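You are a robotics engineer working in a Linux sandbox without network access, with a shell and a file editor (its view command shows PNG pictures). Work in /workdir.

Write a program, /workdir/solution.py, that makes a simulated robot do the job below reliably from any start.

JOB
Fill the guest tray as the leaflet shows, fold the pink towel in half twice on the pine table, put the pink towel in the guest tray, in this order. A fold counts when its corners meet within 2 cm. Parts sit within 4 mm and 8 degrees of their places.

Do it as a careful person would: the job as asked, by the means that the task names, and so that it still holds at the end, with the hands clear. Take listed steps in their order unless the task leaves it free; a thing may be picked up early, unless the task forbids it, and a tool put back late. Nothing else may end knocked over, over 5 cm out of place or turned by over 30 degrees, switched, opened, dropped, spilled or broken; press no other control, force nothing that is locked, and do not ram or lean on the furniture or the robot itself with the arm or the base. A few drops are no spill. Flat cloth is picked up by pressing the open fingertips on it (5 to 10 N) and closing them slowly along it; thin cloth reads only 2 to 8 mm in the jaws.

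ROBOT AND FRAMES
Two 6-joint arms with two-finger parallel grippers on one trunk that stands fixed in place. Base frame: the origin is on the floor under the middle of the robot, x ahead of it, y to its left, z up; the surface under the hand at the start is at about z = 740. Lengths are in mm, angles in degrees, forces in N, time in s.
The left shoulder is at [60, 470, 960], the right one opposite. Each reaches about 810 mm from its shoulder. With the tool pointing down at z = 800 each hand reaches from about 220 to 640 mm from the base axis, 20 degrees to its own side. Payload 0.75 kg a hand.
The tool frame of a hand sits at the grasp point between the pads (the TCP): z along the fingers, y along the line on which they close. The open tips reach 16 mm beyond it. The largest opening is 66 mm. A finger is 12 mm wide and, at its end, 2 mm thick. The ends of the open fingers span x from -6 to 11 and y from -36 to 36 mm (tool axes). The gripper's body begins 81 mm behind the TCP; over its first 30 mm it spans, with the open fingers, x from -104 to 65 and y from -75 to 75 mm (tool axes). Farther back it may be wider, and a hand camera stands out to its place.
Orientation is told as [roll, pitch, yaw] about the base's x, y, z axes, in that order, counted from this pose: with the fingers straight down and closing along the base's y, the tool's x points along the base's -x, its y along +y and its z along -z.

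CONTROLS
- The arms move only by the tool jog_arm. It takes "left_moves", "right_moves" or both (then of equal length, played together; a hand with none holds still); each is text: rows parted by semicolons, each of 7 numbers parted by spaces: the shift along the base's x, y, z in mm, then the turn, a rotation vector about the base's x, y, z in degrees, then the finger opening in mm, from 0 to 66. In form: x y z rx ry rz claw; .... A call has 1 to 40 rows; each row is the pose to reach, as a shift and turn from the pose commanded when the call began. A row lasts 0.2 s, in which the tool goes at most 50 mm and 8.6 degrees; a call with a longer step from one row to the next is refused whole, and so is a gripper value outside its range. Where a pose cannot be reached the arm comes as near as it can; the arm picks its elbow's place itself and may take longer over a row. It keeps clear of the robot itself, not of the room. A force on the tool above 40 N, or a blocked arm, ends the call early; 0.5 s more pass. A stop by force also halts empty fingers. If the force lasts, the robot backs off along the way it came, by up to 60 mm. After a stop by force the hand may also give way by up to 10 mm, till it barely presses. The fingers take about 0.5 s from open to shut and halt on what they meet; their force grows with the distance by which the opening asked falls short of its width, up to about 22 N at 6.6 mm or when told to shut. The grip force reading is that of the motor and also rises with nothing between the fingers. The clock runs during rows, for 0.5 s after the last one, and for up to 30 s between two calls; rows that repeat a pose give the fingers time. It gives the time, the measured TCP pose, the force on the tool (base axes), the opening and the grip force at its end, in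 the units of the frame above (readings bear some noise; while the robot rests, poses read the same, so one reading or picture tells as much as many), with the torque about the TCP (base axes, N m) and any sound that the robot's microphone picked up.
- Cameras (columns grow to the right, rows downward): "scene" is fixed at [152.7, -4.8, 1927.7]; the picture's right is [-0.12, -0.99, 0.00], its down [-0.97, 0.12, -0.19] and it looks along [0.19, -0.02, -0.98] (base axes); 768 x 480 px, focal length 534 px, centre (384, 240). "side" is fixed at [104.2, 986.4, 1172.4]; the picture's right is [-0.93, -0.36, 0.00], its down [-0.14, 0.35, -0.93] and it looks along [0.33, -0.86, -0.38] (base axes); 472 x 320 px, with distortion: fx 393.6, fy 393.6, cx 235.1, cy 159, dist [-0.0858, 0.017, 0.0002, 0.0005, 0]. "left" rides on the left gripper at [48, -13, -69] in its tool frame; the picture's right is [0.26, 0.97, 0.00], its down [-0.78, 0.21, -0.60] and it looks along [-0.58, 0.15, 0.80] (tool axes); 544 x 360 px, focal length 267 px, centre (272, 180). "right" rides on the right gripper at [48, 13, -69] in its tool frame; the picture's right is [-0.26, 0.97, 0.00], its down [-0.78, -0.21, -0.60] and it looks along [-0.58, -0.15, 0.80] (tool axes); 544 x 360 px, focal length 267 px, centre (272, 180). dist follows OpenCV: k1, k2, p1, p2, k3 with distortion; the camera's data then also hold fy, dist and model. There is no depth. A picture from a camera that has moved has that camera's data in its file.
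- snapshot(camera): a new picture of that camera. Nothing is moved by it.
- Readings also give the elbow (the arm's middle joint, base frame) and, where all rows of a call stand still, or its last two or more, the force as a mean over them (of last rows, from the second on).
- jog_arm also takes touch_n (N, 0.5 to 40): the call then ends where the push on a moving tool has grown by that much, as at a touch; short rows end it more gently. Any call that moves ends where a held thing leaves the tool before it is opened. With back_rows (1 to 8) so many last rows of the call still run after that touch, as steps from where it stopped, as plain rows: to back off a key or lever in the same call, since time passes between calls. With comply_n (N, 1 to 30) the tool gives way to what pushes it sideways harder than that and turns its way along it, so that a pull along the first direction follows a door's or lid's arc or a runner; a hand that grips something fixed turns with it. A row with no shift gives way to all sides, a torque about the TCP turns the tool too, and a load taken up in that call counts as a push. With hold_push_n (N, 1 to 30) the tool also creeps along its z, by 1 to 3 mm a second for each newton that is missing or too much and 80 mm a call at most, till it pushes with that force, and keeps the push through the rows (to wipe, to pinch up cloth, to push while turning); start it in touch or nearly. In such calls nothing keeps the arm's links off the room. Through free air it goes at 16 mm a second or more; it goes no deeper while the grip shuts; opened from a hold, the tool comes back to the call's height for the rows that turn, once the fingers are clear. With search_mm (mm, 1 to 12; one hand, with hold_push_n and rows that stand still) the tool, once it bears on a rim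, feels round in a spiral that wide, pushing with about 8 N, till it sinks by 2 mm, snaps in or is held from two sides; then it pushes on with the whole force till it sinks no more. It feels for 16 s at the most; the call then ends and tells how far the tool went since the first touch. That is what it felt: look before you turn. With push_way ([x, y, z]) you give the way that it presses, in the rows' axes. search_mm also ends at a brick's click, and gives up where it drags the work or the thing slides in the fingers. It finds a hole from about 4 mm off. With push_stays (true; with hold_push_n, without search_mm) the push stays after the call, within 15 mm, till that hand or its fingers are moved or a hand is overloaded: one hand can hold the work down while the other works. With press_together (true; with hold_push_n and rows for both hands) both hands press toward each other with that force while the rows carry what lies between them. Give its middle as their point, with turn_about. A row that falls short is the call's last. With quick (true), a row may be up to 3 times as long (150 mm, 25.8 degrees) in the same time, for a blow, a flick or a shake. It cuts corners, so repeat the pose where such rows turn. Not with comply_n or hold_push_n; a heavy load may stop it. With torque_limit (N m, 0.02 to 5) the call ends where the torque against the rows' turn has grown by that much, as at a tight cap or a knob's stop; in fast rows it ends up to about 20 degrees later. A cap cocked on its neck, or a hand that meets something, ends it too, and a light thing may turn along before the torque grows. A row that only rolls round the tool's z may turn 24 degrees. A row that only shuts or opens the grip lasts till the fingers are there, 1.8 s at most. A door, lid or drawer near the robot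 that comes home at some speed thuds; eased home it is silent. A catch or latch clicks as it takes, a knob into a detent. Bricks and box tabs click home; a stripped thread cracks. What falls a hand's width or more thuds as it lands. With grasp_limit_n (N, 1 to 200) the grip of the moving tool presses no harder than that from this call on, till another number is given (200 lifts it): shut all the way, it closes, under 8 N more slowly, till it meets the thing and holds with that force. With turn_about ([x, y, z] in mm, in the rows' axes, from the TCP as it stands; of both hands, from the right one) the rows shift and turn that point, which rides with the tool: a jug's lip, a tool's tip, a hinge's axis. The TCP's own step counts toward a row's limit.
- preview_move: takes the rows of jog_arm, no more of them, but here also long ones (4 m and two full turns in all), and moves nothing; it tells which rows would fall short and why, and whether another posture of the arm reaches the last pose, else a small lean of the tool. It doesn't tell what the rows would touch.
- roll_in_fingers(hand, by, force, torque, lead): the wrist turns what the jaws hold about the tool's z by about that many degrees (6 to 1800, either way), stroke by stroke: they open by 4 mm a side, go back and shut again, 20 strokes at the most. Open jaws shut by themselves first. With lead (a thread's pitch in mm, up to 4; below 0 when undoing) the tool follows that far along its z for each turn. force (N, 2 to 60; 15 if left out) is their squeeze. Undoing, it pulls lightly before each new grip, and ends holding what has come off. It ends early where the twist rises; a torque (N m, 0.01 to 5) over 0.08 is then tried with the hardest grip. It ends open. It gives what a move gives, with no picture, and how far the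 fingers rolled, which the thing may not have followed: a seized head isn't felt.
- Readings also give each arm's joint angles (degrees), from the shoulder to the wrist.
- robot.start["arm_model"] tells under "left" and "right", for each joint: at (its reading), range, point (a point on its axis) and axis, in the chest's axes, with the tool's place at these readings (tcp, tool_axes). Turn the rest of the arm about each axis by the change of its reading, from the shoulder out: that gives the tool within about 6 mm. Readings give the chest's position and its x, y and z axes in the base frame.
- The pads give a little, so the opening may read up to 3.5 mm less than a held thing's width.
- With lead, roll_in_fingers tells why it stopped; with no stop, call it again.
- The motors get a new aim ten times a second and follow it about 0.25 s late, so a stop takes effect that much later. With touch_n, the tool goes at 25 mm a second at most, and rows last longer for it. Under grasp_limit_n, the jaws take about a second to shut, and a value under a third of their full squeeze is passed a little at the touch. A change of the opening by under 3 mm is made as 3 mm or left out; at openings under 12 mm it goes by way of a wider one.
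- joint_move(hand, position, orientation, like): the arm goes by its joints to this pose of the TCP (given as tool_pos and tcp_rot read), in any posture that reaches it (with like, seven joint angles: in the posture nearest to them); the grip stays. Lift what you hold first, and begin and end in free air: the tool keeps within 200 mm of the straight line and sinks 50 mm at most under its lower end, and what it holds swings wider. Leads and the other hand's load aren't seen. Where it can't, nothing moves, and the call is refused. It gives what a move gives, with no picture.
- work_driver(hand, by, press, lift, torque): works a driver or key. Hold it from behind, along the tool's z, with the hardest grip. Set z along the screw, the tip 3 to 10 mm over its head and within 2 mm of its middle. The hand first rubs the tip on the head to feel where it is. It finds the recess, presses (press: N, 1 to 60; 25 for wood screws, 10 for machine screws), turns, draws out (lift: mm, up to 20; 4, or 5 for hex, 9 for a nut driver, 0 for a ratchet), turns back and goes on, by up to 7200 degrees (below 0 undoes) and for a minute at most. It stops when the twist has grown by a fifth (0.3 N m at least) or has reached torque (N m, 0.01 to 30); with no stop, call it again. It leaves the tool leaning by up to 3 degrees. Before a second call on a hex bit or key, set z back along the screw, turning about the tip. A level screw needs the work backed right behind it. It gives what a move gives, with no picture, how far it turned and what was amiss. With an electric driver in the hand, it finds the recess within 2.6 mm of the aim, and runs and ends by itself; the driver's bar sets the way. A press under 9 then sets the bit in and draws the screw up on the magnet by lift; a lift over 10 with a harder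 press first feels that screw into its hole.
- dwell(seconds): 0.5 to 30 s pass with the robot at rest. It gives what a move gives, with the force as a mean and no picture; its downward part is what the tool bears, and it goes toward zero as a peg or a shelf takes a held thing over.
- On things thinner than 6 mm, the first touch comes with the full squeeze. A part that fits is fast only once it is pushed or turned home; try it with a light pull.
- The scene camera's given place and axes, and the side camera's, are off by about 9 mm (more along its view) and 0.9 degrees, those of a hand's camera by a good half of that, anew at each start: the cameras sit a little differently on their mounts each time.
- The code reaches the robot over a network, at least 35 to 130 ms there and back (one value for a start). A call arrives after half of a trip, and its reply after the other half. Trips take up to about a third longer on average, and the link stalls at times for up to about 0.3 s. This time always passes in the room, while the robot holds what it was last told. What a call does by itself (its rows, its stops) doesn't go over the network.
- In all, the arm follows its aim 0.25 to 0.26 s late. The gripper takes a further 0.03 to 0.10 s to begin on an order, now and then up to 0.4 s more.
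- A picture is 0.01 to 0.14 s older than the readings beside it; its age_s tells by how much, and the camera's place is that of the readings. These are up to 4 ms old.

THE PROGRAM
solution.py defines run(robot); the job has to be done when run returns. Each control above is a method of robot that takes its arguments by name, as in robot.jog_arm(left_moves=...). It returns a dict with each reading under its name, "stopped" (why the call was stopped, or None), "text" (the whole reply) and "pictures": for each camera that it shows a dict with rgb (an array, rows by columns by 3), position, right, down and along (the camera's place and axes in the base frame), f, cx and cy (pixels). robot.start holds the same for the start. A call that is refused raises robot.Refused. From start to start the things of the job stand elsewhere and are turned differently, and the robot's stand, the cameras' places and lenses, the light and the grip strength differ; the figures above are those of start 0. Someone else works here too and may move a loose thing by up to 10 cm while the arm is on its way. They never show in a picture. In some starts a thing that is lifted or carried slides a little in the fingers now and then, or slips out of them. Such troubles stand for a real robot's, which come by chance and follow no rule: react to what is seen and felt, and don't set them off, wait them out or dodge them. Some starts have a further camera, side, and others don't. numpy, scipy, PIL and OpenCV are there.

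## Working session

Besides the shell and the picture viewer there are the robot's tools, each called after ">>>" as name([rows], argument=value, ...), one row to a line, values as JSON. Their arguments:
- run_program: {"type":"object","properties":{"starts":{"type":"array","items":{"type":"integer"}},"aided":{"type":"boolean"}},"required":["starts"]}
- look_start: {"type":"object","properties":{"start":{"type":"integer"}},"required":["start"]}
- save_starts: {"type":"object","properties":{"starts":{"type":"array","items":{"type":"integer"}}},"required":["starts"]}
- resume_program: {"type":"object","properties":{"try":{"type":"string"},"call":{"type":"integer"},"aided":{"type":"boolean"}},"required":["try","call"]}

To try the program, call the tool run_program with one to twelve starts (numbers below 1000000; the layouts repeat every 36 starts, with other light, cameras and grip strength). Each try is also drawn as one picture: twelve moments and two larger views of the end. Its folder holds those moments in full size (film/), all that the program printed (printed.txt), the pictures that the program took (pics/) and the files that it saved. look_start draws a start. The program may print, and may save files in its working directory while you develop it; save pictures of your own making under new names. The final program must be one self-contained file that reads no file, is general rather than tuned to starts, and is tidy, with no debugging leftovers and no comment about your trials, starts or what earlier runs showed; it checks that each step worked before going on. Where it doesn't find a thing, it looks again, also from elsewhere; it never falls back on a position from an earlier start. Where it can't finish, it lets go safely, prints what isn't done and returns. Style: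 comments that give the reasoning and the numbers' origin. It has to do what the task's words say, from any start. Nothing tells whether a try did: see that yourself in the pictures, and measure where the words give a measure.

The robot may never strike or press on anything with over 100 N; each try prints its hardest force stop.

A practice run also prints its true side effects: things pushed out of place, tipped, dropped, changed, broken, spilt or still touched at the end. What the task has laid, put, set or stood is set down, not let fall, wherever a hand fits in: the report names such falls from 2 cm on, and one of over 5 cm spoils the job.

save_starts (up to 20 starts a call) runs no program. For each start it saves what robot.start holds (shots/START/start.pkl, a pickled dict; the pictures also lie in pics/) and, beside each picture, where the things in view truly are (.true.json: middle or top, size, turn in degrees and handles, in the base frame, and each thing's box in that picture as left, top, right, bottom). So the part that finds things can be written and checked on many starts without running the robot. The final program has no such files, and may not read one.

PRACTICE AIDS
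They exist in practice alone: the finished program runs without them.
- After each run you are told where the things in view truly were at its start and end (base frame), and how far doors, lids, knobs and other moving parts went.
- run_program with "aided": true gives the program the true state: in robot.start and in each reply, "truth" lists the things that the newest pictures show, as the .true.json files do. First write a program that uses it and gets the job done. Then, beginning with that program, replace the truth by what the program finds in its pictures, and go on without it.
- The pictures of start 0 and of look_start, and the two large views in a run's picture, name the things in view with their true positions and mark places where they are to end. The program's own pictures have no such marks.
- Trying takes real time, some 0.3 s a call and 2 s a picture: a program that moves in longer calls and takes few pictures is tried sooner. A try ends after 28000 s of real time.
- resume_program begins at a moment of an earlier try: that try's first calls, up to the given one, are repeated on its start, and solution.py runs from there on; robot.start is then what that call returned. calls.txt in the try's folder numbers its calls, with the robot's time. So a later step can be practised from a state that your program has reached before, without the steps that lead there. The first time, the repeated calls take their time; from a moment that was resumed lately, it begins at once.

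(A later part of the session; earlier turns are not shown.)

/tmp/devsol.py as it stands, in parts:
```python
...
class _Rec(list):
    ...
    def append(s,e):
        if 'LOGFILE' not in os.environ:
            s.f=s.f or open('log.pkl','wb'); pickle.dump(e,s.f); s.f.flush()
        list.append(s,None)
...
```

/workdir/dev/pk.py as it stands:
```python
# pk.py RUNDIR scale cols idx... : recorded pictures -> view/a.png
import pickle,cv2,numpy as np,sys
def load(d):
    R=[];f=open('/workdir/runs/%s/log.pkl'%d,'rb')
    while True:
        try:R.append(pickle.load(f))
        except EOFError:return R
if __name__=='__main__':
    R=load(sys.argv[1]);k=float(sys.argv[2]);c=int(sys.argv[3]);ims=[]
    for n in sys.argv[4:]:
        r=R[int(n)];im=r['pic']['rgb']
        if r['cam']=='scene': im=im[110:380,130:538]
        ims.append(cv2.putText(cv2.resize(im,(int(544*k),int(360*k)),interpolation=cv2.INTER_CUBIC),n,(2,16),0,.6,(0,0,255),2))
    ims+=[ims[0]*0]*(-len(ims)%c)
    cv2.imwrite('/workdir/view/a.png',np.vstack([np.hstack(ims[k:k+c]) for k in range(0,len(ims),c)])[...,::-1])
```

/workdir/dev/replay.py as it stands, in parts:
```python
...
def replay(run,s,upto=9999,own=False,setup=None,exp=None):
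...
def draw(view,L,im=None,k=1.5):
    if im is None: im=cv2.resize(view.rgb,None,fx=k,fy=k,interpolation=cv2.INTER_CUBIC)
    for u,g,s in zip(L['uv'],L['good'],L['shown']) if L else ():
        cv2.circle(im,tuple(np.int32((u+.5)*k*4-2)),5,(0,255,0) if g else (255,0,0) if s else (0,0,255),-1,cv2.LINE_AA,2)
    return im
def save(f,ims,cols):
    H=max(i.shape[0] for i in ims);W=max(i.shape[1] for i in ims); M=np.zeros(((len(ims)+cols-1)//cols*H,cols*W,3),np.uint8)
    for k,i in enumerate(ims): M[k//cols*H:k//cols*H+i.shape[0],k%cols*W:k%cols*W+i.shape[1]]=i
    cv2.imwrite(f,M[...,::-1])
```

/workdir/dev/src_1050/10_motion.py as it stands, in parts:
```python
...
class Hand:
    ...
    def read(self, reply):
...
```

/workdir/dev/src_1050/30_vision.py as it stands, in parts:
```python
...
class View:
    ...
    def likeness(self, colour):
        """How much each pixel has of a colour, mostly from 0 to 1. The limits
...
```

```bash
cd /workdir; ls runs/084_start112 | head -30; ls dev/src_*; diff <(sed -n '/def home_corners/,/def turn_over/p' dev/src_1045/70_towel.py) <(sed -n '/def home_corners/,/def turn_over/p' src/70_towel.py); grep -n "^V=" dev/src_1045/70_towel.py; grep -E "hover|^half|  landed \[\(|inspect|^landed" runs/087_start209/log.txt | cut -c1-220 | head -24;  grep -E "hover|^half|  landed \[\(|inspect|^landed" runs/084_start150/log.txt | cut -c1-220 | head -24
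```

```text
calls.pkl
calls.txt
ck_filled.pkl
ck_flat_1.pkl
ck_flat_14.pkl
ck_flat_7.pkl
ck_fold1_15.pkl
ck_fold1_2.pkl
ck_fold1_8.pkl
ck_fold2_16.pkl
ck_fold2_3.pkl
ck_fold2_9.pkl
film
film.png
log.pkl
log.txt
pics
printed.txt
solution.py
dev/src_0130:
10_motion.py
20_shapes.py
30_vision.py
40_table.py
50_parts.py
60_cloth.py
70_towel.py

dev/src_0150:
10_motion.py
20_shapes.py
30_vision.py
40_table.py
50_parts.py
60_cloth.py
70_towel.py

dev/src_0320:
10_motion.py
20_shapes.py
30_vision.py
40_table.py
50_parts.py
60_cloth.py
70_towel.py

dev/src_0435:
10_motion.py
20_shapes.py
30_vision.py
40_table.py
50_parts.py
60_cloth.py
70_towel.py

dev/src_0540:
10_motion.py
20_shapes.py
30_vision.py
40_table.py
50_parts.py
60_cloth.py
70_towel.py
80_run.py

dev/src_0755:
10_motion.py
20_shapes.py
30_vision.py
40_table.py
50_parts.py
60_cloth.py
70_towel.py
80_run.py

dev/src_0845:
10_motion.py
20_shapes.py
30_vision.py
40_table.py
50_parts.py
60_cloth.py
70_towel.py
80_run.py

dev/src_1045:
10_motion.py
20_shapes.py
30_vision.py
40_table.py
50_parts.py
60_cloth.py
70_towel.py
80_run.py

dev/src_1050:
10_motion.py
20_shapes.py
30_vision.py
40_table.py
50_parts.py
60_cloth.py
70_towel.py
80_run.py
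14c14,15
<         return Stance(edge + V['land1'] * inward + (V['span'] / 2 * hand.side - 10) * LEFT, inward, (-15, -10), height=16)
---
>         inside, leftward = (V['landl'], V['ly']) if hand is self.rig.left else (V['landr'], V['ry'])
>         return Stance(edge + inside * inward + leftward * LEFT, inward, (-15, -10), height=16)
26:V=dict(land1=31,span=12,aside=55,depth=30,h2=18,brush=22,rim=3,thick=9.7,swerve=20,drag=20)
  inspect right 2 [-1.1  2.1  0. ] err [[-3, -2, -3]]
  inspect left 2 [ 0.9 -3.6  0. ] err [[-4, -4, -3]]
half [np.True_, np.True_] [(array([328.2,  -9.9, 740. ]), 5, 'err [[-5, -5, -9]]'), (array([326.2, 414.6, 740. ]), 1, 'err [[-3, -15, -5]]')] t576 open 0.68 [[333, -5, 749], [502, 10, 833], [329, 430, 745], [497, 421, 84
  hover right 2 [0.6 2.7 0. ] err [[-4, 0, -9]]
  hover left 1 [-0.7 -0.1  0. ] err [[-3, -19, -5]]
  landed [([1.1, -0.2, 1.0], 3.8), ([-1.2, -0.3, 1.1], 3.6)]
landed t581 open 0.51 pairs [27, 2, 10] [33, -30, 15] [3.6, 3.8]
  inspect right 2 [ 0.7 -1.8  0. ] err [[-3, -16, -10], [-1, -4, -7]]
  inspect left 2 [ 0.8 -1.   0. ] err [[-3, -17, -10], [-1, -5, -7]]
  inspect left 2 [ 1.  -0.4  0. ] err [[0, -2, -5], [1, 32, -9]]
  inspect right 2 [0.3 2.2 0. ] err [[-4, -3, -5]]
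  inspect left 2 [ 1.5 -3.3  0. ] err [[-2, -3, -7]]
half [np.True_, np.True_] [(array([334.5,  -8.3, 740. ]), 4, 'err [[-2, -6, -3]]'), (array([327. , 411.4, 740. ]), 2, 'err [[-6, -20, -4]]')] t770 open 0.67 [[337, -2, 743], [501, 8, 830], [333, 431, 744], [496, 420, 847
  hover right 1 [-4.8 -0.1  0. ] err [[-7, -4, -3]]
  hover left 1 [-0.9 -0.2  0. ] err [[-5, -23, -4]]
  landed [([1.8, 1.3, 2.7], 3.9), ([0.2, 0.7, 0.2], 4.9)]
landed t774 open 0.52 pairs [27, -3, 15] [32, -31, 18] [4.9, 3.9]
  inspect right 2 [ 1.3 -0.7  0. ] err [[-3, -12, -12], [-1, -5, -3]]
  inspect left 2 [0.6 1.8 0. ] err [[-2, -10, -12], [0, -3, -3]]
  inspect left 2 [ 1.1 -0.4  0. ] err [[-3, 0, -4]]
  inspect right 2 [-1.7  2.   0. ] err [[-3, -2, -3]]
  inspect left 2 [ 1.  -2.9  0. ] err [[-1, -2, -6]]
half [np.True_, np.True_] [(array([334.1,  -4.2, 740. ]), 4, 'err [[-3, -5, -3]]'), (array([330.9, 417.2, 740. ]), 2, 'err [[-4, -18, -7]]')] t966 open 0.67 [[337, 1, 743], [501, 9, 831], [335, 435, 747], [498, 421, 847]
  hover right 2 [-2.2  1.4  0. ] err [[-7, -2, -3]]
  inspect right 2 [-1.   3.5  0. ] err [[-4, -4, -3]]
  inspect left 2 [ 1.3 -1.9  0. ] err [[3, -4, -3]]
half [np.True_, np.True_] [(array([329.3, -12.6, 740. ]), 4, 'err [[-3, -10, -3]]'), (array([323.3, 425.9, 740. ]), 4, 'err [[1, -2, -11]]')] t664 open 0.68 [[332, -3, 743], [499, 14, 832], [322, 428, 751], [490, 423, 84
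  hover right 2 [-0.5  1.2  0. ] err [[-4, -5, -3]]
  hover left 2 [-2.3 -1.4  0. ] err [[0, -5, -11]]
  landed [([2.3, -0.0, 2.6], 4.3), ([3.2, -0.6, 0.5], 5.5)]
landed t669 open 0.52 pairs [25, -4, 15] [24, -13, 8] [5.5, 4.3]
  inspect right 2 [1.7 0.4 0. ] err [[-1, -12, -8], [1, -19, -3]]
  inspect left 2 [-0.3  2.8  0. ] err [[-1, -9, -8], [1, -16, -3]]
  inspect left 2 [5.1 2.2 0. ] err [[6, -2, -4], [6, 11, -9]]
  inspect right 2 [-1.   3.8  0. ] err [[-4, -3, -3]]
  inspect left 2 [ 0.8 -2.1  0. ] err [[3, -5, -3]]
half [np.True_, np.True_] [(array([327. , -14.5, 740. ]), 5, 'err [[-3, -10, -3]]'), (array([317.6, 426.2, 740. ]), 4, 'err [[1, -5, -3]]')] t826 open 0.69 [[330, -5, 743], [499, 14, 834], [317, 431, 743], [490, 424, 842
  hover right 2 [0.4 1.3 0. ] err [[-4, -4, -3]]
  hover left 2 [ 1.  -0.2  0. ] err [[2, -7, -3]]
  landed [([0.5, -0.7, 0.2], 5.9), ([1.0, -0.3, 1.3], 5.5)]
landed t831 open 0.51 pairs [24, -4, 15] [24, -13, 17] [5.5, 5.9]
  inspect right 2 [3.9 0.7 0. ] err [[2, -13, -9], [1, -17, -3]]
  inspect left 2 [-0.6  2.   0. ] err [[2, -11, -9], [1, -15, -3]]
  inspect left 2 [4.2 2.  0. ] err [[5, -5, -3], [5, 10, -9]]
  inspect right 2 [-1.1  3.9  0. ] err [[-4, -6, -5]]
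  inspect left 2 [ 1.4 -2.6  0. ] err [[4, -5, -3]]
half [np.True_, np.True_] [(array([329.9, -15.6, 740. ]), 4, 'err [[-2, -10, -3]]'), (array([320.5, 425.4, 740. ]), 4, 'err [[2, -4, -3]]')] t988 open 0.69 [[332, -6, 743], [497, 12, 834], [319, 429, 743], [489, 422, 843
  hover right 2 [-0.3  0.3  0. ] err [[-4, -5, -3]]
```

```bash
cd /workdir; grep -E -B3 "^half|hover left" runs/087_start209/log.txt | grep -E "LOOK|hover|half" | cut -c1-100 | head -12; for d in runs/084_start* runs/087_start*; do grep -hE "hover" $d/log.txt | awk -v d=${d##*start} '{printf "%s %s %s %s | ", d,$2,$3,substr($0,index($0,"err")+4,16)} END{print ""}'; done
```

```text
LOOK 95 scene t=576.4 call 412
half [np.True_, np.True_] [(array([328.2,  -9.9, 740. ]), 5, 'err [[-5, -5, -9]]'), (array([326.2, 4
LOOK 97 right t=579.2 call 415
  hover right 2 [0.6 2.7 0. ] err [[-4, 0, -9]]
LOOK 98 left t=579.2 call 416
  hover left 1 [-0.7 -0.1  0. ] err [[-3, -19, -5]]
LOOK 112 scene t=769.6 call 501
half [np.True_, np.True_] [(array([334.5,  -8.3, 740. ]), 4, 'err [[-2, -6, -3]]'), (array([327. , 4
LOOK 114 right t=772.5 call 504
  hover right 1 [-4.8 -0.1  0. ] err [[-7, -4, -3]]
LOOK 115 left t=772.5 call 505
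  hover left 1 [-0.9 -0.2  0. ] err [[-5, -23, -4]]

112 right 2 [[-5, -2, -3]] | 112 left 2 [[-7, 2, -8]] | 112 right 2 [[-4, -2, -3]] | 112 left 2 [[-3, 0, -3]] | 112 right 2 [[-6, 1, -5]] | 112 left 2 [[-6, 2, -6]] | 
138 right 2 [[0, -5, -4]] | 138 left 2 [[0, -5, -3]] | 138 right 2 [[-1, -3, -3]] | 138 left 2 [[-1, -4, -6]] | 138 right 2 [[1, -5, -3]] | 138 left 2 [[0, -5, -3]] | 138 right 2 [[-1, -6, -3]] | 138 left 2 [[0, -4, -3]] | 

144 right 2 [[-1, 0, -3]] | 144 left 2 [[0, -3, -3]] | 144 right 2 [[-4, 0, -3]] | 144 left 2 [[-2, -3, -6]] | 
147 right 2 [[0, 1, -6]] | 147 left 2 [[-3, 3, -10]] | 147 right 2 [[1, 0, -3]] | 147 left 2 [[0, 0, -3]] | 
150 right 2 [[-4, -5, -3]] | 150 left 2 [[0, -5, -11]] | 150 right 2 [[-4, -4, -3]] | 150 left 2 [[2, -7, -3]] | 150 right 2 [[-4, -5, -3]] | 150 left 2 [[4, -6, -3]] | 150 right 2 [[-3, -6, -4]] | 150 left 2 [[2, -6, -9]] | 

155 right 2 [[-1, -2, -3]] | 155 left 1 [[-1, -3, -3]] | 155 right 2 [[0, 2, -3]] | 155 left 1 [[-2, 1, -6]] | 155 right 2 [[-1, 0, -3]] | 155 left 1 [[-2, -1, -9]] | 155 right 2 [[-2, 3, -3]] | 155 left 1 [[1, -1, -6]] | 
158 right 2 [[0, -6, -3]] | 158 left 2 [[5, -9, -3]] | 158 right 2 [[-2, -3, -3]] | 158 left 1 [[3, -6, -3]] | 158 right 2 [[-1, -6, -3]] | 158 left 2 [[4, -9, -4]] | 158 right 2 [[-1, -6, -3]] | 158 left 2 [[3, -7, -3]] | 
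161 right 2 [[0, -1, -12]] | 161 left 2 [[0, 0, -4]] | 161 right 2 [[5, -3, -3]] | 161 left 2 [[4, -2, -3]] | 161 right 2 [[4, -2, -4]] | 161 left 1 [[3, -1, -3]] | 
164 right 2 [[0, 1, -3]] | 164 left 2 [[-3, -1, -6]] | 164 right 2 [[2, 2, -4]] | 164 left 2 [[-3, 1, -3]] | 164 right 2 [[2, 1, -3]] | 164 left 2 [[-1, -1, -3]] | 
182 right 2 [[-1, 4, -7]] | 182 left 2 [[-1, 0, -5]] | 182 right 2 [[2, 4, -4]] | 182 left 2 [[1, 3, -3]] | 182 right 2 [[-1, 7, -3]] | 182 left 2 [[-3, 2, -12]] | 
185 right 2 [[-2, -4, -3]] | 185 left 2 [[0, -5, -3]] | 185 right 2 [[-1, -3, -3]] | 185 left 2 [[-2, -4, -3]] | 185 right 2 [[-3, -1, -3]] | 185 left 2 [[-4, -3, -10]] | 
188 right 2 [[-1, 3, -3]] | 188 left 2 [[0, -1, -3]] | 188 right 2 [[-3, 3, -5]] | 188 left 2 [[-2, 2, -3]] | 188 right 2 [[-2, 1, -3]] | 188 left 2 [[-4, 1, -3]] | 
192 right 2 [[0, -4, -7]] | 192 left 2 [[6, 0, -3]] | 192 right 2 [[1, -4, -6]] | 192 left 2 [[7, -5, -3]] | 192 right 2 [[0, -4, -5]] | 192 left 2 [[6, -6, -7]] | 192 right 2 [[1, -4, -3]] | 192 left 2 [[9, -6, -3]] | 

198 right 2 [[1, 4, -3]] | 198 left 1 [[-2, 3, -5]] | 198 right 2 [[2, 5, -3]] | 198 left 1 [[-2, -1, -3]] | 
201 right 2 [[-7, -4, -9]] | 201 left 2 [[3, 2, -3]] | 201 right 2 [[-5, -2, -5]] | 201 left 1 [[-2, -5, -10]] | 
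203 right 2 [[-6, 3, -10]] | 203 left 1 [[-5, 4, -3]] | 203 right 2 [[-5, 2, -5]] | 203 left 2 [[-6, 4, -6]] | 
204 right 2 [[9, 0, -7]] | 204 left 1 [[8, -3, -3]] | 204 right 2 [[8, 0, -4]] | 204 left 1 [[7, -7, -4]] | 204 right 2 [[8, 1, -6]] | 204 left 1 [[8, -3, -3]] | 
206 right 2 [[9, -1, -7]] | 206 left 1 [[14, -1, -3]] | 206 right 2 [[7, 2, -7]] | 206 left 1 [[10, 1, -3]] | 206 right 2 [[10, 0, -4]] | 206 left 1 [[11, 0, -3]] | 
209 right 2 [[-4, 0, -9]] | 209 left 1 [[-3, -19, -5]] | 209 right 1 [[-7, -4, -3]] | 209 left 1 [[-5, -23, -4]] | 209 right 2 [[-7, -2, -3]] | 209 left 1 [[-5, -21, -7]] | 209 right 1 [[-4, -3, -3]] | 209 left 1 [[-4, -12, -9]] | 
212 right 2 [[4, -3, -7]] | 212 left 2 [[7, -5, -6]] | 212 right 2 [[-1, -4, -9]] | 212 left 1 [[6, -11, -5]] | 
```

```bash
cd /workdir; python3 dev/pk.py 087_start209 1.1 3 95 97 98 112 114 115; python3 dev/pk.py 087_start195 0.8 4 41 42 43 44 45 46 61 62 63 64 69 70 && cp view/a.png view/b.png; python3 dev/pk.py 087_start209 1.1 3 95 97 98 112 114 115
```

```text
(no output)
```

View /workdir/view/a.png

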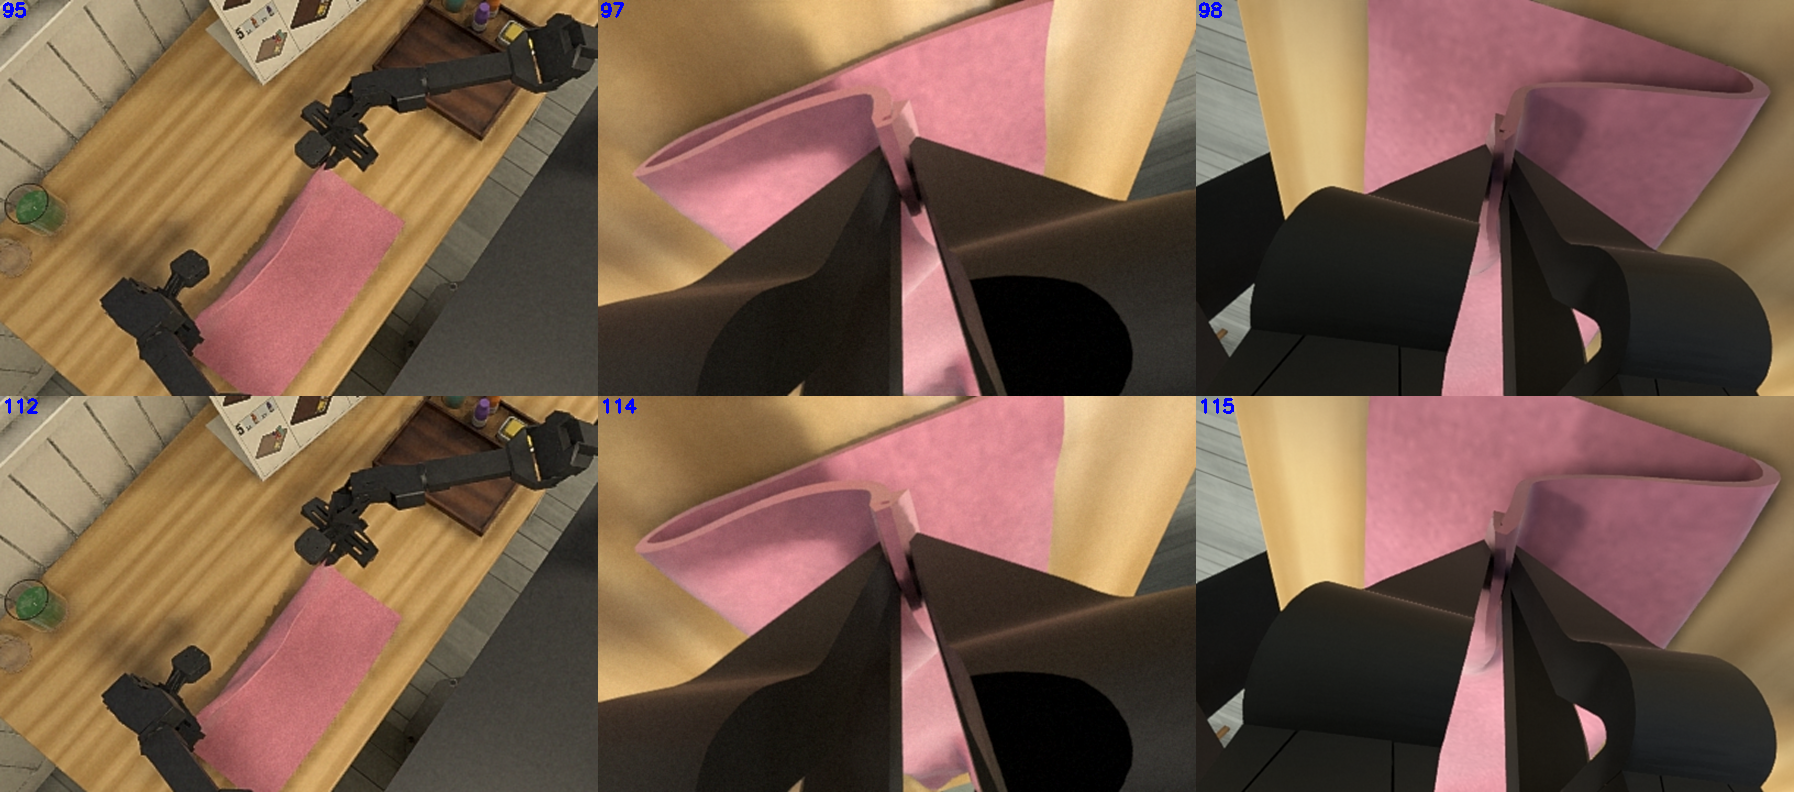

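View /workdir/view/b.png

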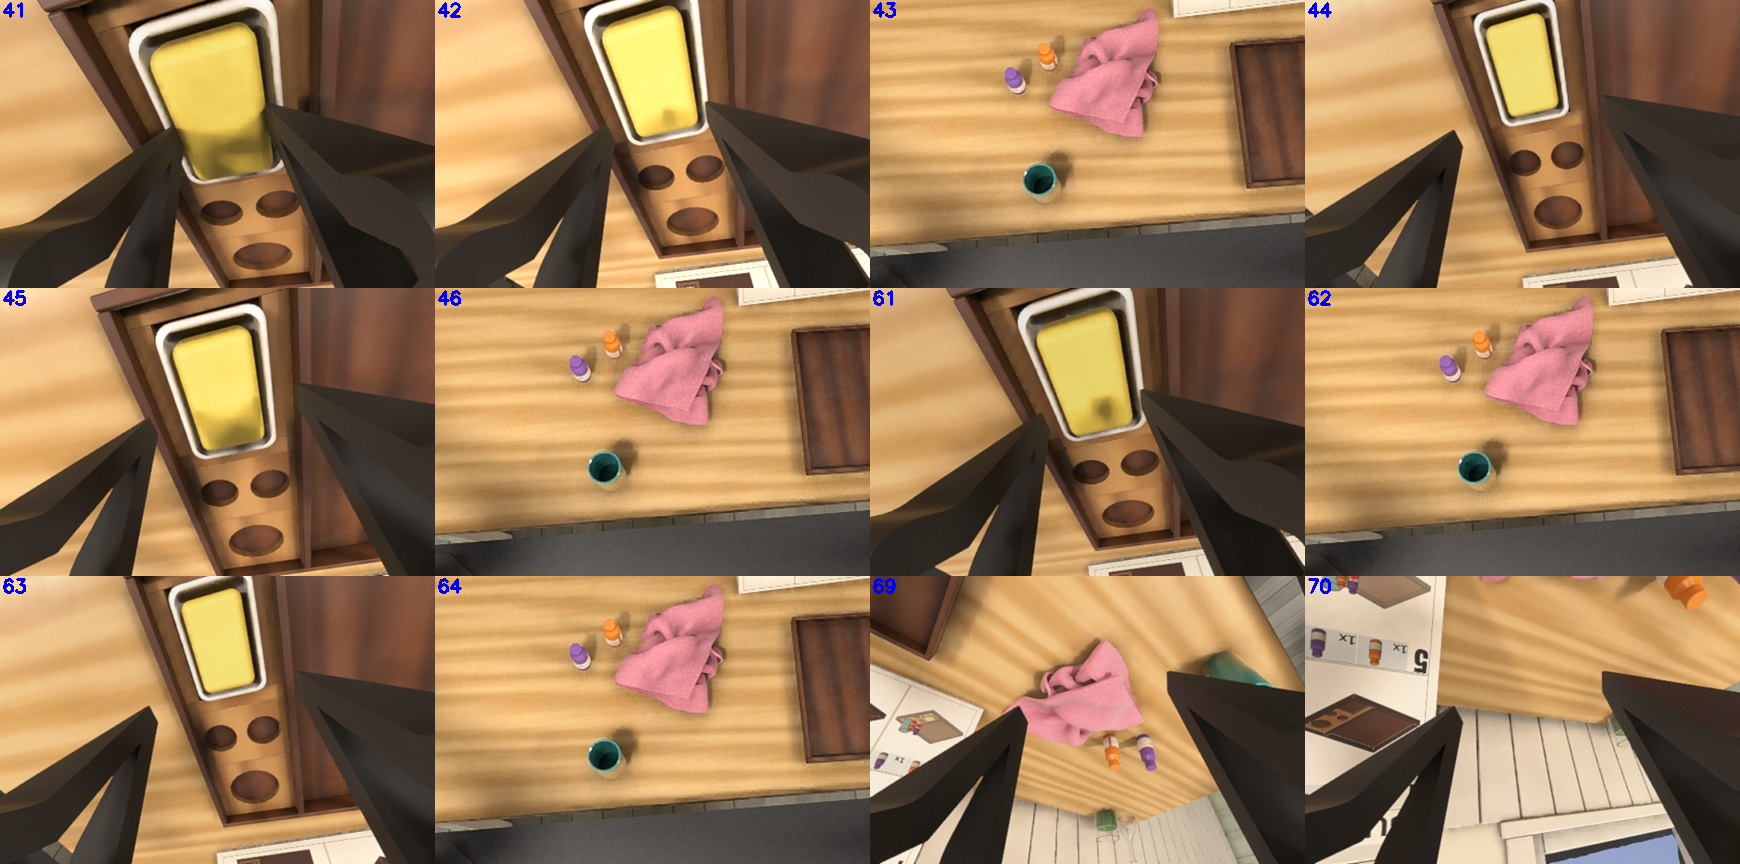

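```bash
cd /workdir; awk '/^LOOK 40 /,/^LOOK 47 /' runs/087_start195/log.txt | cut -c1-130 | grep -vE "tumbler|shampoo|lotion"; echo ...; awk '/^LOOK 60 /,/^LOOK 77 /' runs/087_start195/log.txt | cut -c1-130| grep -vE "tumbler|shampoo|lotion"; python3 dev/pk.py 087_start195 0.8 3 71 72 73 74 75 76
```

```text
LOOK 40 right t=192.5 call 148
   fit guest tray True 245/245/384 chi 0.6 sd 0.30 err [-0.5  4.7  0.3] yaw 0.5 tilt 0.0/0
   fit soap dish True 36/36/82 chi 0.3 sd 0.55 err [-0.2  3.9 -1. ] yaw 0.3 tilt 0.8/0
   fit guest soap False 32/62/84 chi 1.9 sd 0.80 
   fit guest soap True 61/61/82 chi 0.2 sd 0.35 err [ 0.5  3.1 -0.1] yaw 0.0 tilt 1.5/3
   hold 38.9 [-0.2 -0.1 -2.7] [-0.2 -0.9  0.3]
   above [ 0.1  0.6 18.1]
   first 5.9945186510580015
LOOK 41 right t=198.5 call 153
   fit guest tray True 240/243/377 chi 0.9 sd 0.30 err [0.  4.2 0.3] yaw 0.5 tilt 0.0/0
   fit soap dish True 59/60/91 chi 0.3 sd 0.47 err [ 0.1  3.4 -0.9] yaw 0.3 tilt 0.7/0
   fit guest soap False 33/60/82 chi 1.3 sd 0.50 
   fit guest soap True 45/61/82 chi 0.4 sd 0.44 err [0.7 3.  2.2] yaw 0.4 tilt 5.5/2
   hold 38.9 [1.2 0.1 2.5] [-0.1  5.9 -0.1]
   down [2.6 0.5 5.2] 3.4783577502880476
LOOK 42 right t=201.2 call 156
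   fit guest tray True 245/246/365 chi 0.8 sd 0.21 err [-0.1  4.2  0.3] yaw 0.5 tilt 0.1/0
   fit soap dish True 60/60/67 chi 0.8 sd 0.18 err [ 0.1  3.5 -0.9] yaw 0.3 tilt 0.7/0
   fit guest soap True 41/68/70 chi 12.8 sd 0.58 err [0.3 3.1 0.8] yaw 0.5 tilt 6.9/0
   released [2.1 0.4 1.9]
LOOK 43 scene t=204.3 call 158
   fit guest tray True 199/207/277 chi 1.5 sd 0.22 err [-0.5  4.5  0.3] yaw 0.5 tilt 0.1/0
   fit soap dish True 40/40/50 chi 0.6 sd 0.12 err [-0.2  3.7 -0.9] yaw 0.3 tilt 0.7/0
   fit guest soap True 54/70/70 chi 2.5 sd 0.50 err [0.2 3.4 0.4] yaw 0.5 tilt 6.4/0
PLAN guest soap right tilt 0 w 40 spot None 
LOOK 44 right t=207.2 call 160
   fit guest tray True 270/281/357 chi 0.7 sd 0.22 err [-0.5  4.5  0.3] yaw 0.5 tilt 0.1/0
   fit soap dish True 63/63/63 chi 0.7 sd 0.12 err [-0.3  3.8 -0.9] yaw 0.3 tilt 0.7/0
   fit guest soap False 34/68/70 chi 4.4 sd 0.52 
   fit guest soap True 37/67/70 chi 8.9 sd 0.58 err [-3.9  3.9  8.5] yaw 1.5 tilt 5.1/0
LOOK 45 right t=209.2 call 162
   fit guest tray True 263/265/377 chi 0.6 sd 0.26 err [-0.5  4.5  0.3] yaw 0.5 tilt 0.1/0
   fit soap dish True 83/83/83 chi 0.6 sd 0.23 err [-0.3  3.7 -0.9] yaw 0.2 tilt 0.7/0
   fit guest soap True 36/64/70 chi 5.6 sd 0.66 err [-3.6  3.7  6.3] yaw 1.4 tilt 6.0/0
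FAILED the fingers missed the guest soap
LOOK 46 scene t=218.7 call 169
   fit guest tray False 69/207/277 chi 3.2 sd 0.58 
   fit guest tray True 206/232/277 chi 0.1 sd 0.20 err [-0.2  5.   0. ] yaw 0.7 tilt 0.0/0
   fit soap dish False 13/32/50 chi 0.9 sd 0.35 
   fit soap dish False 21/21/50 chi 0.3 sd 0.16 
   fit guest soap False 18/70/70 chi 2.2 sd 0.38 
LOOK 47 right t=223.2 call 171
...
LOOK 60 right t=271.4 call 212
   fit guest tray True 251/255/392 chi 0.7 sd 0.26 err [-0.3  4.6  0. ] yaw 0.9 tilt 0.2/0
   fit soap dish True 32/32/78 chi 0.7 sd 0.28 err [ 0.5  3.4 -0.4] yaw 0.9 tilt 1.0/0
   fit guest soap True 54/57/83 chi 0.2 sd 0.50 err [ 0.5  3.3 -0. ] yaw 0.6 tilt 1.1/178
   hold 38.9 [-0. -0. -0.] [-0. -0.  0.]
   down [-0.2  1.1  9.4] 8.892308846501793
LOOK 61 right t=273.9 call 215
   fit guest tray True 258/260/376 chi 0.9 sd 0.25 err [-0.1  4.6  0. ] yaw 0.9 tilt 0.2/0
   fit soap dish True 58/58/66 chi 0.7 sd 0.15 err [ 0.5  3.4 -0.8] yaw 0.8 tilt 0.6/0
   fit guest soap True 44/56/70 chi 11.3 sd 0.64 err [0.2 3.2 1.4] yaw 1.0 tilt 6.1/180
   released [0.8 1.2 2.3]
LOOK 62 scene t=277.2 call 217
   fit guest tray True 200/207/277 chi 1.0 sd 0.23 err [-0.1  4.7  0. ] yaw 0.9 tilt 0.2/0
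   fit soap dish True 36/36/49 chi 0.5 sd 0.20 err [ 0.6  3.5 -0.9] yaw 0.8 tilt 0.6/0
   fit guest soap True 59/70/70 chi 2.8 sd 0.52 err [0.2 3.4 0.7] yaw 1.0 tilt 5.7/180
PLAN guest soap right tilt 0 w 40 spot None 
LOOK 63 right t=280.3 call 219
   fit guest tray True 263/273/355 chi 0.6 sd 0.19 err [-0.1  4.8  0. ] yaw 0.8 tilt 0.2/0
   fit soap dish True 59/59/59 chi 0.2 sd 0.11 err [ 0.5  3.6 -0.8] yaw 0.8 tilt 0.6/0
   fit guest soap False 35/69/70 chi 1.5 sd 0.56 
   fit guest soap False 38/70/70 chi 0.3 sd 0.17 
   fit guest soap False 22/68/70 chi 2.7 sd 0.20 
FAILED the guest soap is not where it was
LOOK 64 scene t=283.6 call 221
   fit guest tray True 201/207/277 chi 0.3 sd 0.22 err [-0.1  4.8  0. ] yaw 0.8 tilt 0.2/0
   fit soap dish True 49/49/49 chi 0.7 sd 0.19 err [ 0.4  3.6 -0.8] yaw 0.8 tilt 0.5/0
LOOK 65 left t=286.1 call 223
LOOK 66 left t=288.4 call 225
LOOK 67 left t=291.1 call 227
LOOK 68 left t=293.3 call 229
LOOK 69 right t=301.1 call 232
LOOK 70 right t=304.0 call 234
LOOK 71 right t=307.6 call 236
LOOK 72 right t=309.9 call 238
LOOK 73 right t=312.7 call 240
LOOK 74 right t=315.4 call 242
FAILED the guest soap is not to be seen
LOOK 75 scene t=318.1 call 244
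   fit guest tray True 201/207/277 chi 0.3 sd 0.22 err [-0.2  4.8  0. ] yaw 0.8 tilt 0.2/0
   fit soap dish True 49/49/49 chi 0.7 sd 0.18 err [ 0.4  3.6 -0.7] yaw 0.8 tilt 0.5/0
LOOK 76 left t=320.5 call 246
LOOK 77 left t=323.2 call 248
```

View /workdir/view/a.png

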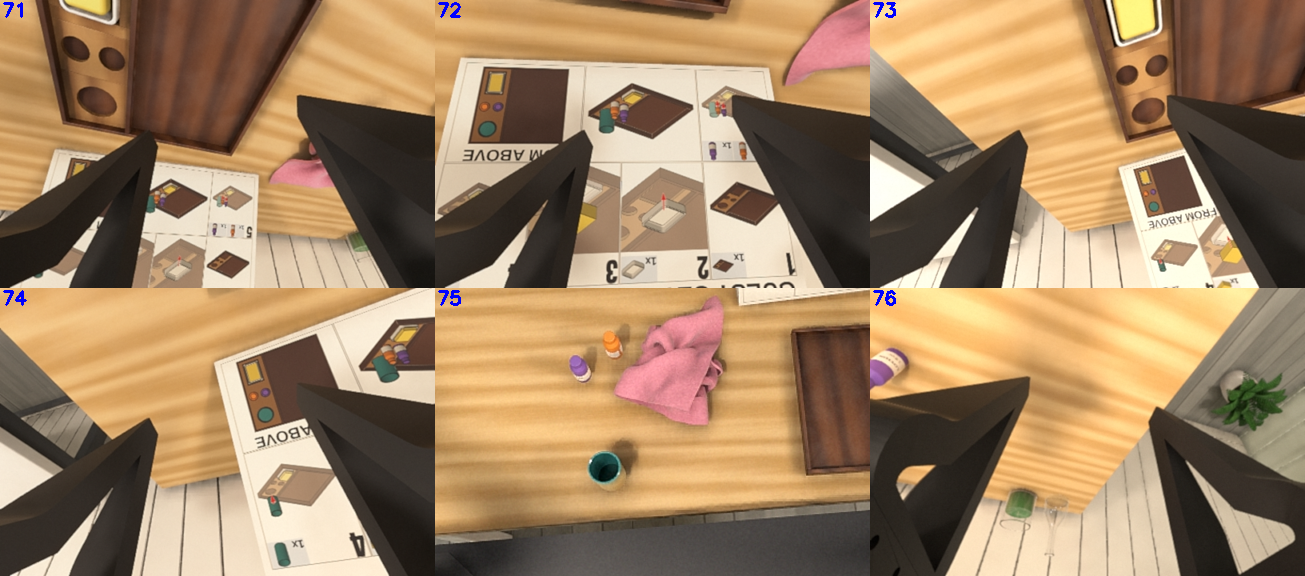

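```bash
cd /workdir; cat src/20_shapes.py; cat dev/replay.py; cat /tmp/mk.py
```

```text
# --------------------------------------------------------------------------
# The things' shapes, in mm, each about the middle of its foot
# --------------------------------------------------------------------------

def ring(z, half_x, half_y=None, corner=None):
    """Points round a level circle, or round a rectangle with rounded corners."""
    half_y = half_x if half_y is None else half_y
    corner = half_x if corner is None else corner
    a = np.radians(np.arange(5.625, 360, 11.25))
    return np.stack([np.sign(np.cos(a)) * (half_x - corner) + corner * np.cos(a),
                     np.sign(np.sin(a)) * (half_y - corner) + corner * np.sin(a), np.full(len(a), z)], 1)


class Piece:
    """A convex piece of a thing, whose outline shows as an edge of `colour`.
    The points `cut` close it where the thing goes on, so no edge is sought there."""

    def __init__(self, colour, points, cut=()):
        self.colour = colour
        self.points = np.vstack([*points, *cut])
        self.cut = np.arange(len(self.points)) >= sum(map(len, points))

    def beyond(self, normal, offset):
        """What is left of it beyond a plane, or None."""
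        depth = self.points @ normal - offset
        if depth.min() >= 0 or depth.max() <= 0:
            return self if depth.min() >= 0 else None
        kept, lost = depth > 0, depth <= 0
        t = (depth[kept, None] / (depth[kept, None] - depth[lost]))[..., None]
        crossings = (self.points[kept, None] * (1 - t) + self.points[lost] * t).reshape(-1, 3)
        return Piece(self.colour, [self.points[kept & ~self.cut]], [self.points[kept & self.cut], crossings])


def bottle(colour):
    # The white label hides the colour below z = 38.
    return [Piece(colour, [ring(56, 15), ring(64, 10.5)], [ring(38, 15)]),
            Piece(colour, [ring(78, 10.5), ring(79, 9.7)], [ring(64, 10.5)])]


def finger_section(side, width, back):
    """The corners of a finger's cross-section so far back from its tip, in
    tool axes. It is a wedge; the slopes come from its outline at five openings."""
    return np.array([[x, side * (width / 2 + y), TIP - back]
                     for x in (-2.5 - 0.365 * back, 7.5 + 0.193 * back) for y in (0.1 * back, 1.6 + 0.447 * back)])


def finger_pair(width):
    return [Piece("dark", [finger_section(side, width, 0)], [finger_section(side, width, 30)]) for side in (-1, 1)]


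# The tray's pockets: middle, then half sizes and corner radius. They are cut into a board at z = 12.
BOARD_Z, POCKET_Z, TRAY_HEIGHT = 12.0, 5.0, 24.0
TRAY_HALF = np.array([140.0, 146.0])
POCKETS = {"soap dish": ((-78.0, -95.9), (44.4, 30.1, 0.5)), "tumbler": ((89.8, -95.9), (28.5,)),
           "guest shampoo": ((11.9, -117.5), (16.5,)), "guest lotion": ((11.9, -74.4), (16.5,))}
# The two compartments inside the walls: the middle of each one's floor, and its half sizes.
BOARD = (np.array([0.0, -95.5, BOARD_Z]), np.array([131.5, 42.0]))
TOWEL_BAY = (np.array([0.0, 47.0, POCKET_Z]), np.array([133.0, 92.0]))

SHAPES = {
    "guest tray": [Piece("dark", [ring(z, *TRAY_HALF, 0.5) for z in (0, TRAY_HEIGHT)])]
    + [Piece("dark", [ring(BOARD_Z, *size) + [*middle, 0]]) for middle, size in POCKETS.values()],
    "soap dish": [Piece("white", [ring(20, 42.5, 28, 8.6), ring(19, 43, 28.5, 9.1)], [ring(10, 42.5, 28, 8.6)])],
    "guest soap": [Piece("yellow", [ring(z, 33 - k, 20 - k, 6 - k) for z, k in ((0, 4), (1.2, 1.2), (4, 0), (20, 0), (22.8, 1.2), (24, 4))])],
    # The tumbler's lower wall mirrors the wood and is no use.
    "tumbler": [Piece("teal", [ring(87.5, 28)], [ring(65, 27.5)])],
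    "guest shampoo": bottle("orange"),
    "guest lotion": bottle("purple"),
}
# Each thing as one convex solid that stands on z = 0.
SOLIDS = {name: np.vstack([piece.points for piece in pieces] + [pieces[0].points * [1, 1, 0]])
          for name, pieces in SHAPES.items()}
OBLONG = ("soap dish", "guest soap")
# exec this; replay(run,start,upto=look index,own=False) re-runs the program on the recorded replies; returns its globals (G['ONFIT'] hooks via setup)
import os,pickle,glob,types,cv2,numpy as np
class Done(BaseException): pass
def replay(run,s,upto=9999,own=False,setup=None,exp=None):
    os.environ['LOGFILE']='/workdir/view/replay.txt'; d=f'/workdir/runs/{run}_start{s}'
    C=pickle.load(open(d+'/calls.pkl','rb')); G={'__name__':'sol'}
    import sys; sys.path.insert(0,'/workdir/dev'); from pk import load
    for c,r in zip([c for c in C if c[0]=='snapshot'],load(os.path.basename(d))): c[2]['pictures']={r['cam']:r['pic']}
    exec(compile(open(d+'/solution.py' if own else '/workdir/solution.py').read(),'solution.py','exec'),G)
    class R:
        start=C[0][2]; Refused=type('Refused',(Exception,),{}); k=0
        def __getattr__(s,n):
            def f(**kw):
                if n=='snapshot':
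                    if len(G['REC'])>upto: raise Done
                    while s.k+1<len(C) and C[s.k+1][0]!=n: s.k+=1; G['TABLE'].rig.note(C[s.k][2])
                elif s.k+1<len(C) and C[s.k+1][0]=='snapshot': return [c for c in C[:s.k+1] if c[0]!='snapshot'][-1][2]
                s.k+=1
                if s.k>=len(C): raise Done
                if n=='snapshot' and C[s.k][1]!=kw: print('diverged at look',len(G['REC'])); raise Done
                return C[s.k][2]
            return f
    init=G['Table'].__init__
    def keep(self,robot): init(self,robot); G['TABLE']=self
    G['Table'].__init__=keep
    if setup: setup(G)
    try: G['run'](R())
    except Done: pass
    return G
def draw(view,L,im=None,k=1.5):
    if im is None: im=cv2.resize(view.rgb,None,fx=k,fy=k,interpolation=cv2.INTER_CUBIC)
    for u,g,s in zip(L['uv'],L['good'],L['shown']) if L else ():
        cv2.circle(im,tuple(np.int32((u+.5)*k*4-2)),5,(0,255,0) if g else (255,0,0) if s else (0,0,255),-1,cv2.LINE_AA,2)
    return im
def save(f,ims,cols):
    H=max(i.shape[0] for i in ims);W=max(i.shape[1] for i in ims); M=np.zeros(((len(ims)+cols-1)//cols*H,cols*W,3),np.uint8)
    for k,i in enumerate(ims): M[k//cols*H:k//cols*H+i.shape[0],k%cols*W:k%cols*W+i.shape[1]]=i
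    cv2.imwrite(f,M[...,::-1])
exec(open('/workdir/dev/replay.py').read())
import sys
for s,upto in ((141,20),(153,14)):
    def setup(G):
        ov=G['Table'].overview
        def overview(self):
            self.park()
            if len(G['REC'])>upto:
                print(s,'call',len(G['CALLS'])-1)
                with open('/workdir/runs/084_start%d/ck_slip.pkl'%s,'wb') as f: G['_P'](f).dump((len(G['CALLS'])-1,self))
                raise Done
            return ov(self)
        G['Table'].overview=overview
    replay('084',s,own=True,setup=setup)
```

```bash
cd /workdir; cat > /tmp/s195.py <<'EOF'
exec(open('/workdir/dev/replay.py').read())
ims=[]
def setup(G):
    def f(W,view,thing,ok,L):
        n=len(G['REC'])-1
        if thing.name=='guest soap' and n in (42,44,61,63) and L and n not in [i[0] for i in ims]:
            c=np.int32(L['uv'].mean(0)); sl=np.s_[max(0,c[1]-90)*3:(max(0,c[1]-90)+180)*3,(c[0]-70)*3:(c[0]+70)*3]
            y=cv2.resize(np.uint8(np.dstack([view.likeness('yellow')]*3)*255),None,fx=3,fy=3)
            ims.append((n,draw(view,L,k=3)[sl],draw(view,L,y,k=3)[sl]))
            print(n,[(view.rgb[c[1],c[0]+d].tolist(),round(float(view.red[c[1],c[0]+d]),2),round(float(view.blue[c[1],c[0]+d]),2),round(float(view.light[c[1],c[0]+d]),2)) for d in range(-52,53,4)])
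    G['ONFIT'].append(f)
replay('087',195,upto=64,own=True,setup=setup)
save('/workdir/view/a.png',[i[1] for i in ims]+[i[2] for i in ims],4)
EOF
time python3 /tmp/s195.py
```

```text
42 [([80, 59, 26], -0.03, -0.31, -0.78), ([250, 218, 110], -0.18, -0.3, 0.32), ([255, 242, 120], -0.26, -0.3, 0.43), ([254, 248, 128], -0.28, -0.26, 0.45), ([255, 249, 128], -0.28, -0.27, 0.45), ([255, 249, 128], -0.28, -0.27, 0.45), ([255, 249, 128], -0.28, -0.27, 0.45), ([255, 249, 128], -0.28, -0.27, 0.45), ([255, 250, 129], -0.29, -0.26, 0.45), ([255, 250, 129], -0.29, -0.26, 0.45), ([255, 250, 130], -0.29, -0.26, 0.45), ([255, 249, 128], -0.28, -0.26, 0.45), ([255, 250, 129], -0.29, -0.26, 0.45), ([255, 250, 129], -0.29, -0.26, 0.45), ([253, 248, 128], -0.29, -0.26, 0.45), ([254, 248, 128], -0.29, -0.26, 0.45), ([255, 251, 131], -0.29, -0.25, 0.46), ([254, 250, 130], -0.29, -0.26, 0.45), ([255, 250, 130], -0.29, -0.26, 0.45), ([254, 250, 130], -0.29, -0.26, 0.45), ([255, 254, 133], -0.3, -0.25, 0.46), ([254, 251, 131], -0.3, -0.25, 0.45), ([255, 248, 126], -0.28, -0.28, 0.44), ([255, 238, 113], -0.24, -0.34, 0.41), ([251, 212, 88], -0.15, -0.45, 0.32), ([134, 108, 45], -0.11, -0.4, -0.29), ([47, 35, 22], -0.06, 0.01, -1.17)]
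44 [([98, 66, 40], 0.05, -0.05, -0.61), ([135, 115, 96], -0.16, 0.21, -0.09), ([236, 223, 204], -0.25, 0.28, 0.49), ([110, 93, 70], -0.15, 0.12, -0.33), ([123, 98, 39], -0.1, -0.42, -0.35), ([239, 212, 102], -0.19, -0.32, 0.32), ([243, 223, 120], -0.22, -0.22, 0.37), ([241, 221, 116], -0.22, -0.24, 0.36), ([242, 223, 116], -0.23, -0.25, 0.37), ([241, 222, 116], -0.23, -0.24, 0.36), ([242, 223, 118], -0.23, -0.24, 0.37), ([242, 223, 118], -0.23, -0.24, 0.37), ([242, 223, 119], -0.23, -0.23, 0.37), ([243, 224, 118], -0.23, -0.24, 0.37), ([243, 224, 119], -0.23, -0.23, 0.37), ([242, 223, 118], -0.23, -0.23, 0.37), ([242, 223, 119], -0.23, -0.23, 0.37), ([242, 223, 119], -0.23, -0.23, 0.37), ([240, 222, 118], -0.23, -0.23, 0.37), ([241, 223, 117], -0.23, -0.24, 0.37), ([242, 221, 115], -0.22, -0.25, 0.36), ([234, 202, 90], -0.17, -0.39, 0.27), ([180, 152, 73], -0.14, -0.34, -0.03), ([39, 26, 10], 0.0, -0.26, -1.4), ([157, 139, 117], -0.2, 0.21, 0.04), ([241, 230, 211], -0.26, 0.29, 0.51), ([99, 72, 48], -0.03, 0.05, -0.48)]
61 [([70, 49, 14], -0.02, -0.5, -0.89), ([220, 187, 85], -0.15, -0.36, 0.2), ([231, 207, 101], -0.2, -0.31, 0.3), ([233, 212, 108], -0.22, -0.27, 0.32), ([232, 210, 106], -0.21, -0.28, 0.31), ([232, 210, 106], -0.21, -0.28, 0.31), ([232, 211, 105], -0.21, -0.29, 0.31), ([233, 210, 106], -0.21, -0.28, 0.31), ([232, 210, 105], -0.21, -0.29, 0.31), ([233, 210, 104], -0.21, -0.29, 0.31), ([232, 209, 104], -0.21, -0.29, 0.31), ([231, 208, 103], -0.21, -0.29, 0.3), ([231, 209, 103], -0.21, -0.3, 0.3), ([234, 211, 106], -0.21, -0.28, 0.31), ([232, 210, 106], -0.21, -0.28, 0.31), ([231, 211, 108], -0.22, -0.26, 0.32), ([232, 214, 111], -0.23, -0.26, 0.33), ([233, 214, 111], -0.22, -0.26, 0.33), ([232, 213, 109], -0.23, -0.26, 0.32), ([232, 212, 109], -0.22, -0.26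, 0.32), ([234, 213, 109], -0.22, -0.27, 0.32), ([234, 212, 107], -0.21, -0.28, 0.32), ([231, 208, 101], -0.2, -0.31, 0.3), ([228, 200, 92], -0.18, -0.36, 0.26), ([215, 180, 74], -0.14, -0.45, 0.17), ([105, 84, 33], -0.1, -0.41, -0.52), ([36, 24, 9], -0.0, -0.26, -1.5)]
63 [([111, 75, 47], 0.05, -0.03, -0.48), ([103, 87, 71], -0.16, 0.19, -0.31), ([239, 225, 204], -0.25, 0.28, 0.5), ([121, 104, 81], -0.16, 0.14, -0.23), ([166, 138, 63], -0.13, -0.36, -0.09), ([245, 219, 109], -0.2, -0.29, 0.35), ([246, 227, 121], -0.23, -0.23, 0.39), ([245, 225, 120], -0.22, -0.23, 0.38), ([245, 225, 119], -0.22, -0.24, 0.38), ([246, 226, 120], -0.23, -0.23, 0.38), ([243, 223, 117], -0.23, -0.24, 0.38), ([246, 227, 121], -0.23, -0.23, 0.39), ([245, 225, 119], -0.23, -0.24, 0.38), ([244, 226, 120], -0.23, -0.23, 0.38), ([245, 226, 119], -0.23, -0.24, 0.38), ([245, 227, 121], -0.23, -0.23, 0.39), ([245, 227, 121], -0.23, -0.23, 0.39), ([247, 228, 122], -0.23, -0.23, 0.39), ([246, 227, 121], -0.23, -0.23, 0.39), ([247, 228, 122], -0.23, -0.23, 0.39), ([246, 224, 117], -0.22, -0.25, 0.38), ([240, 210, 96], -0.18, -0.37, 0.3), ([209, 177, 84], -0.14, -0.35, 0.12), ([36, 22, 4], 0.07, -0.53, -1.59), ([74, 61, 41], -0.13, 0.06, -0.7), ([237, 221, 200], -0.24, 0.27, 0.47), ([219, 203, 187], -0.23, 0.29, 0.38)]
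real	0m30.236s
user	0m29.658s
sys	0m0.393s
```

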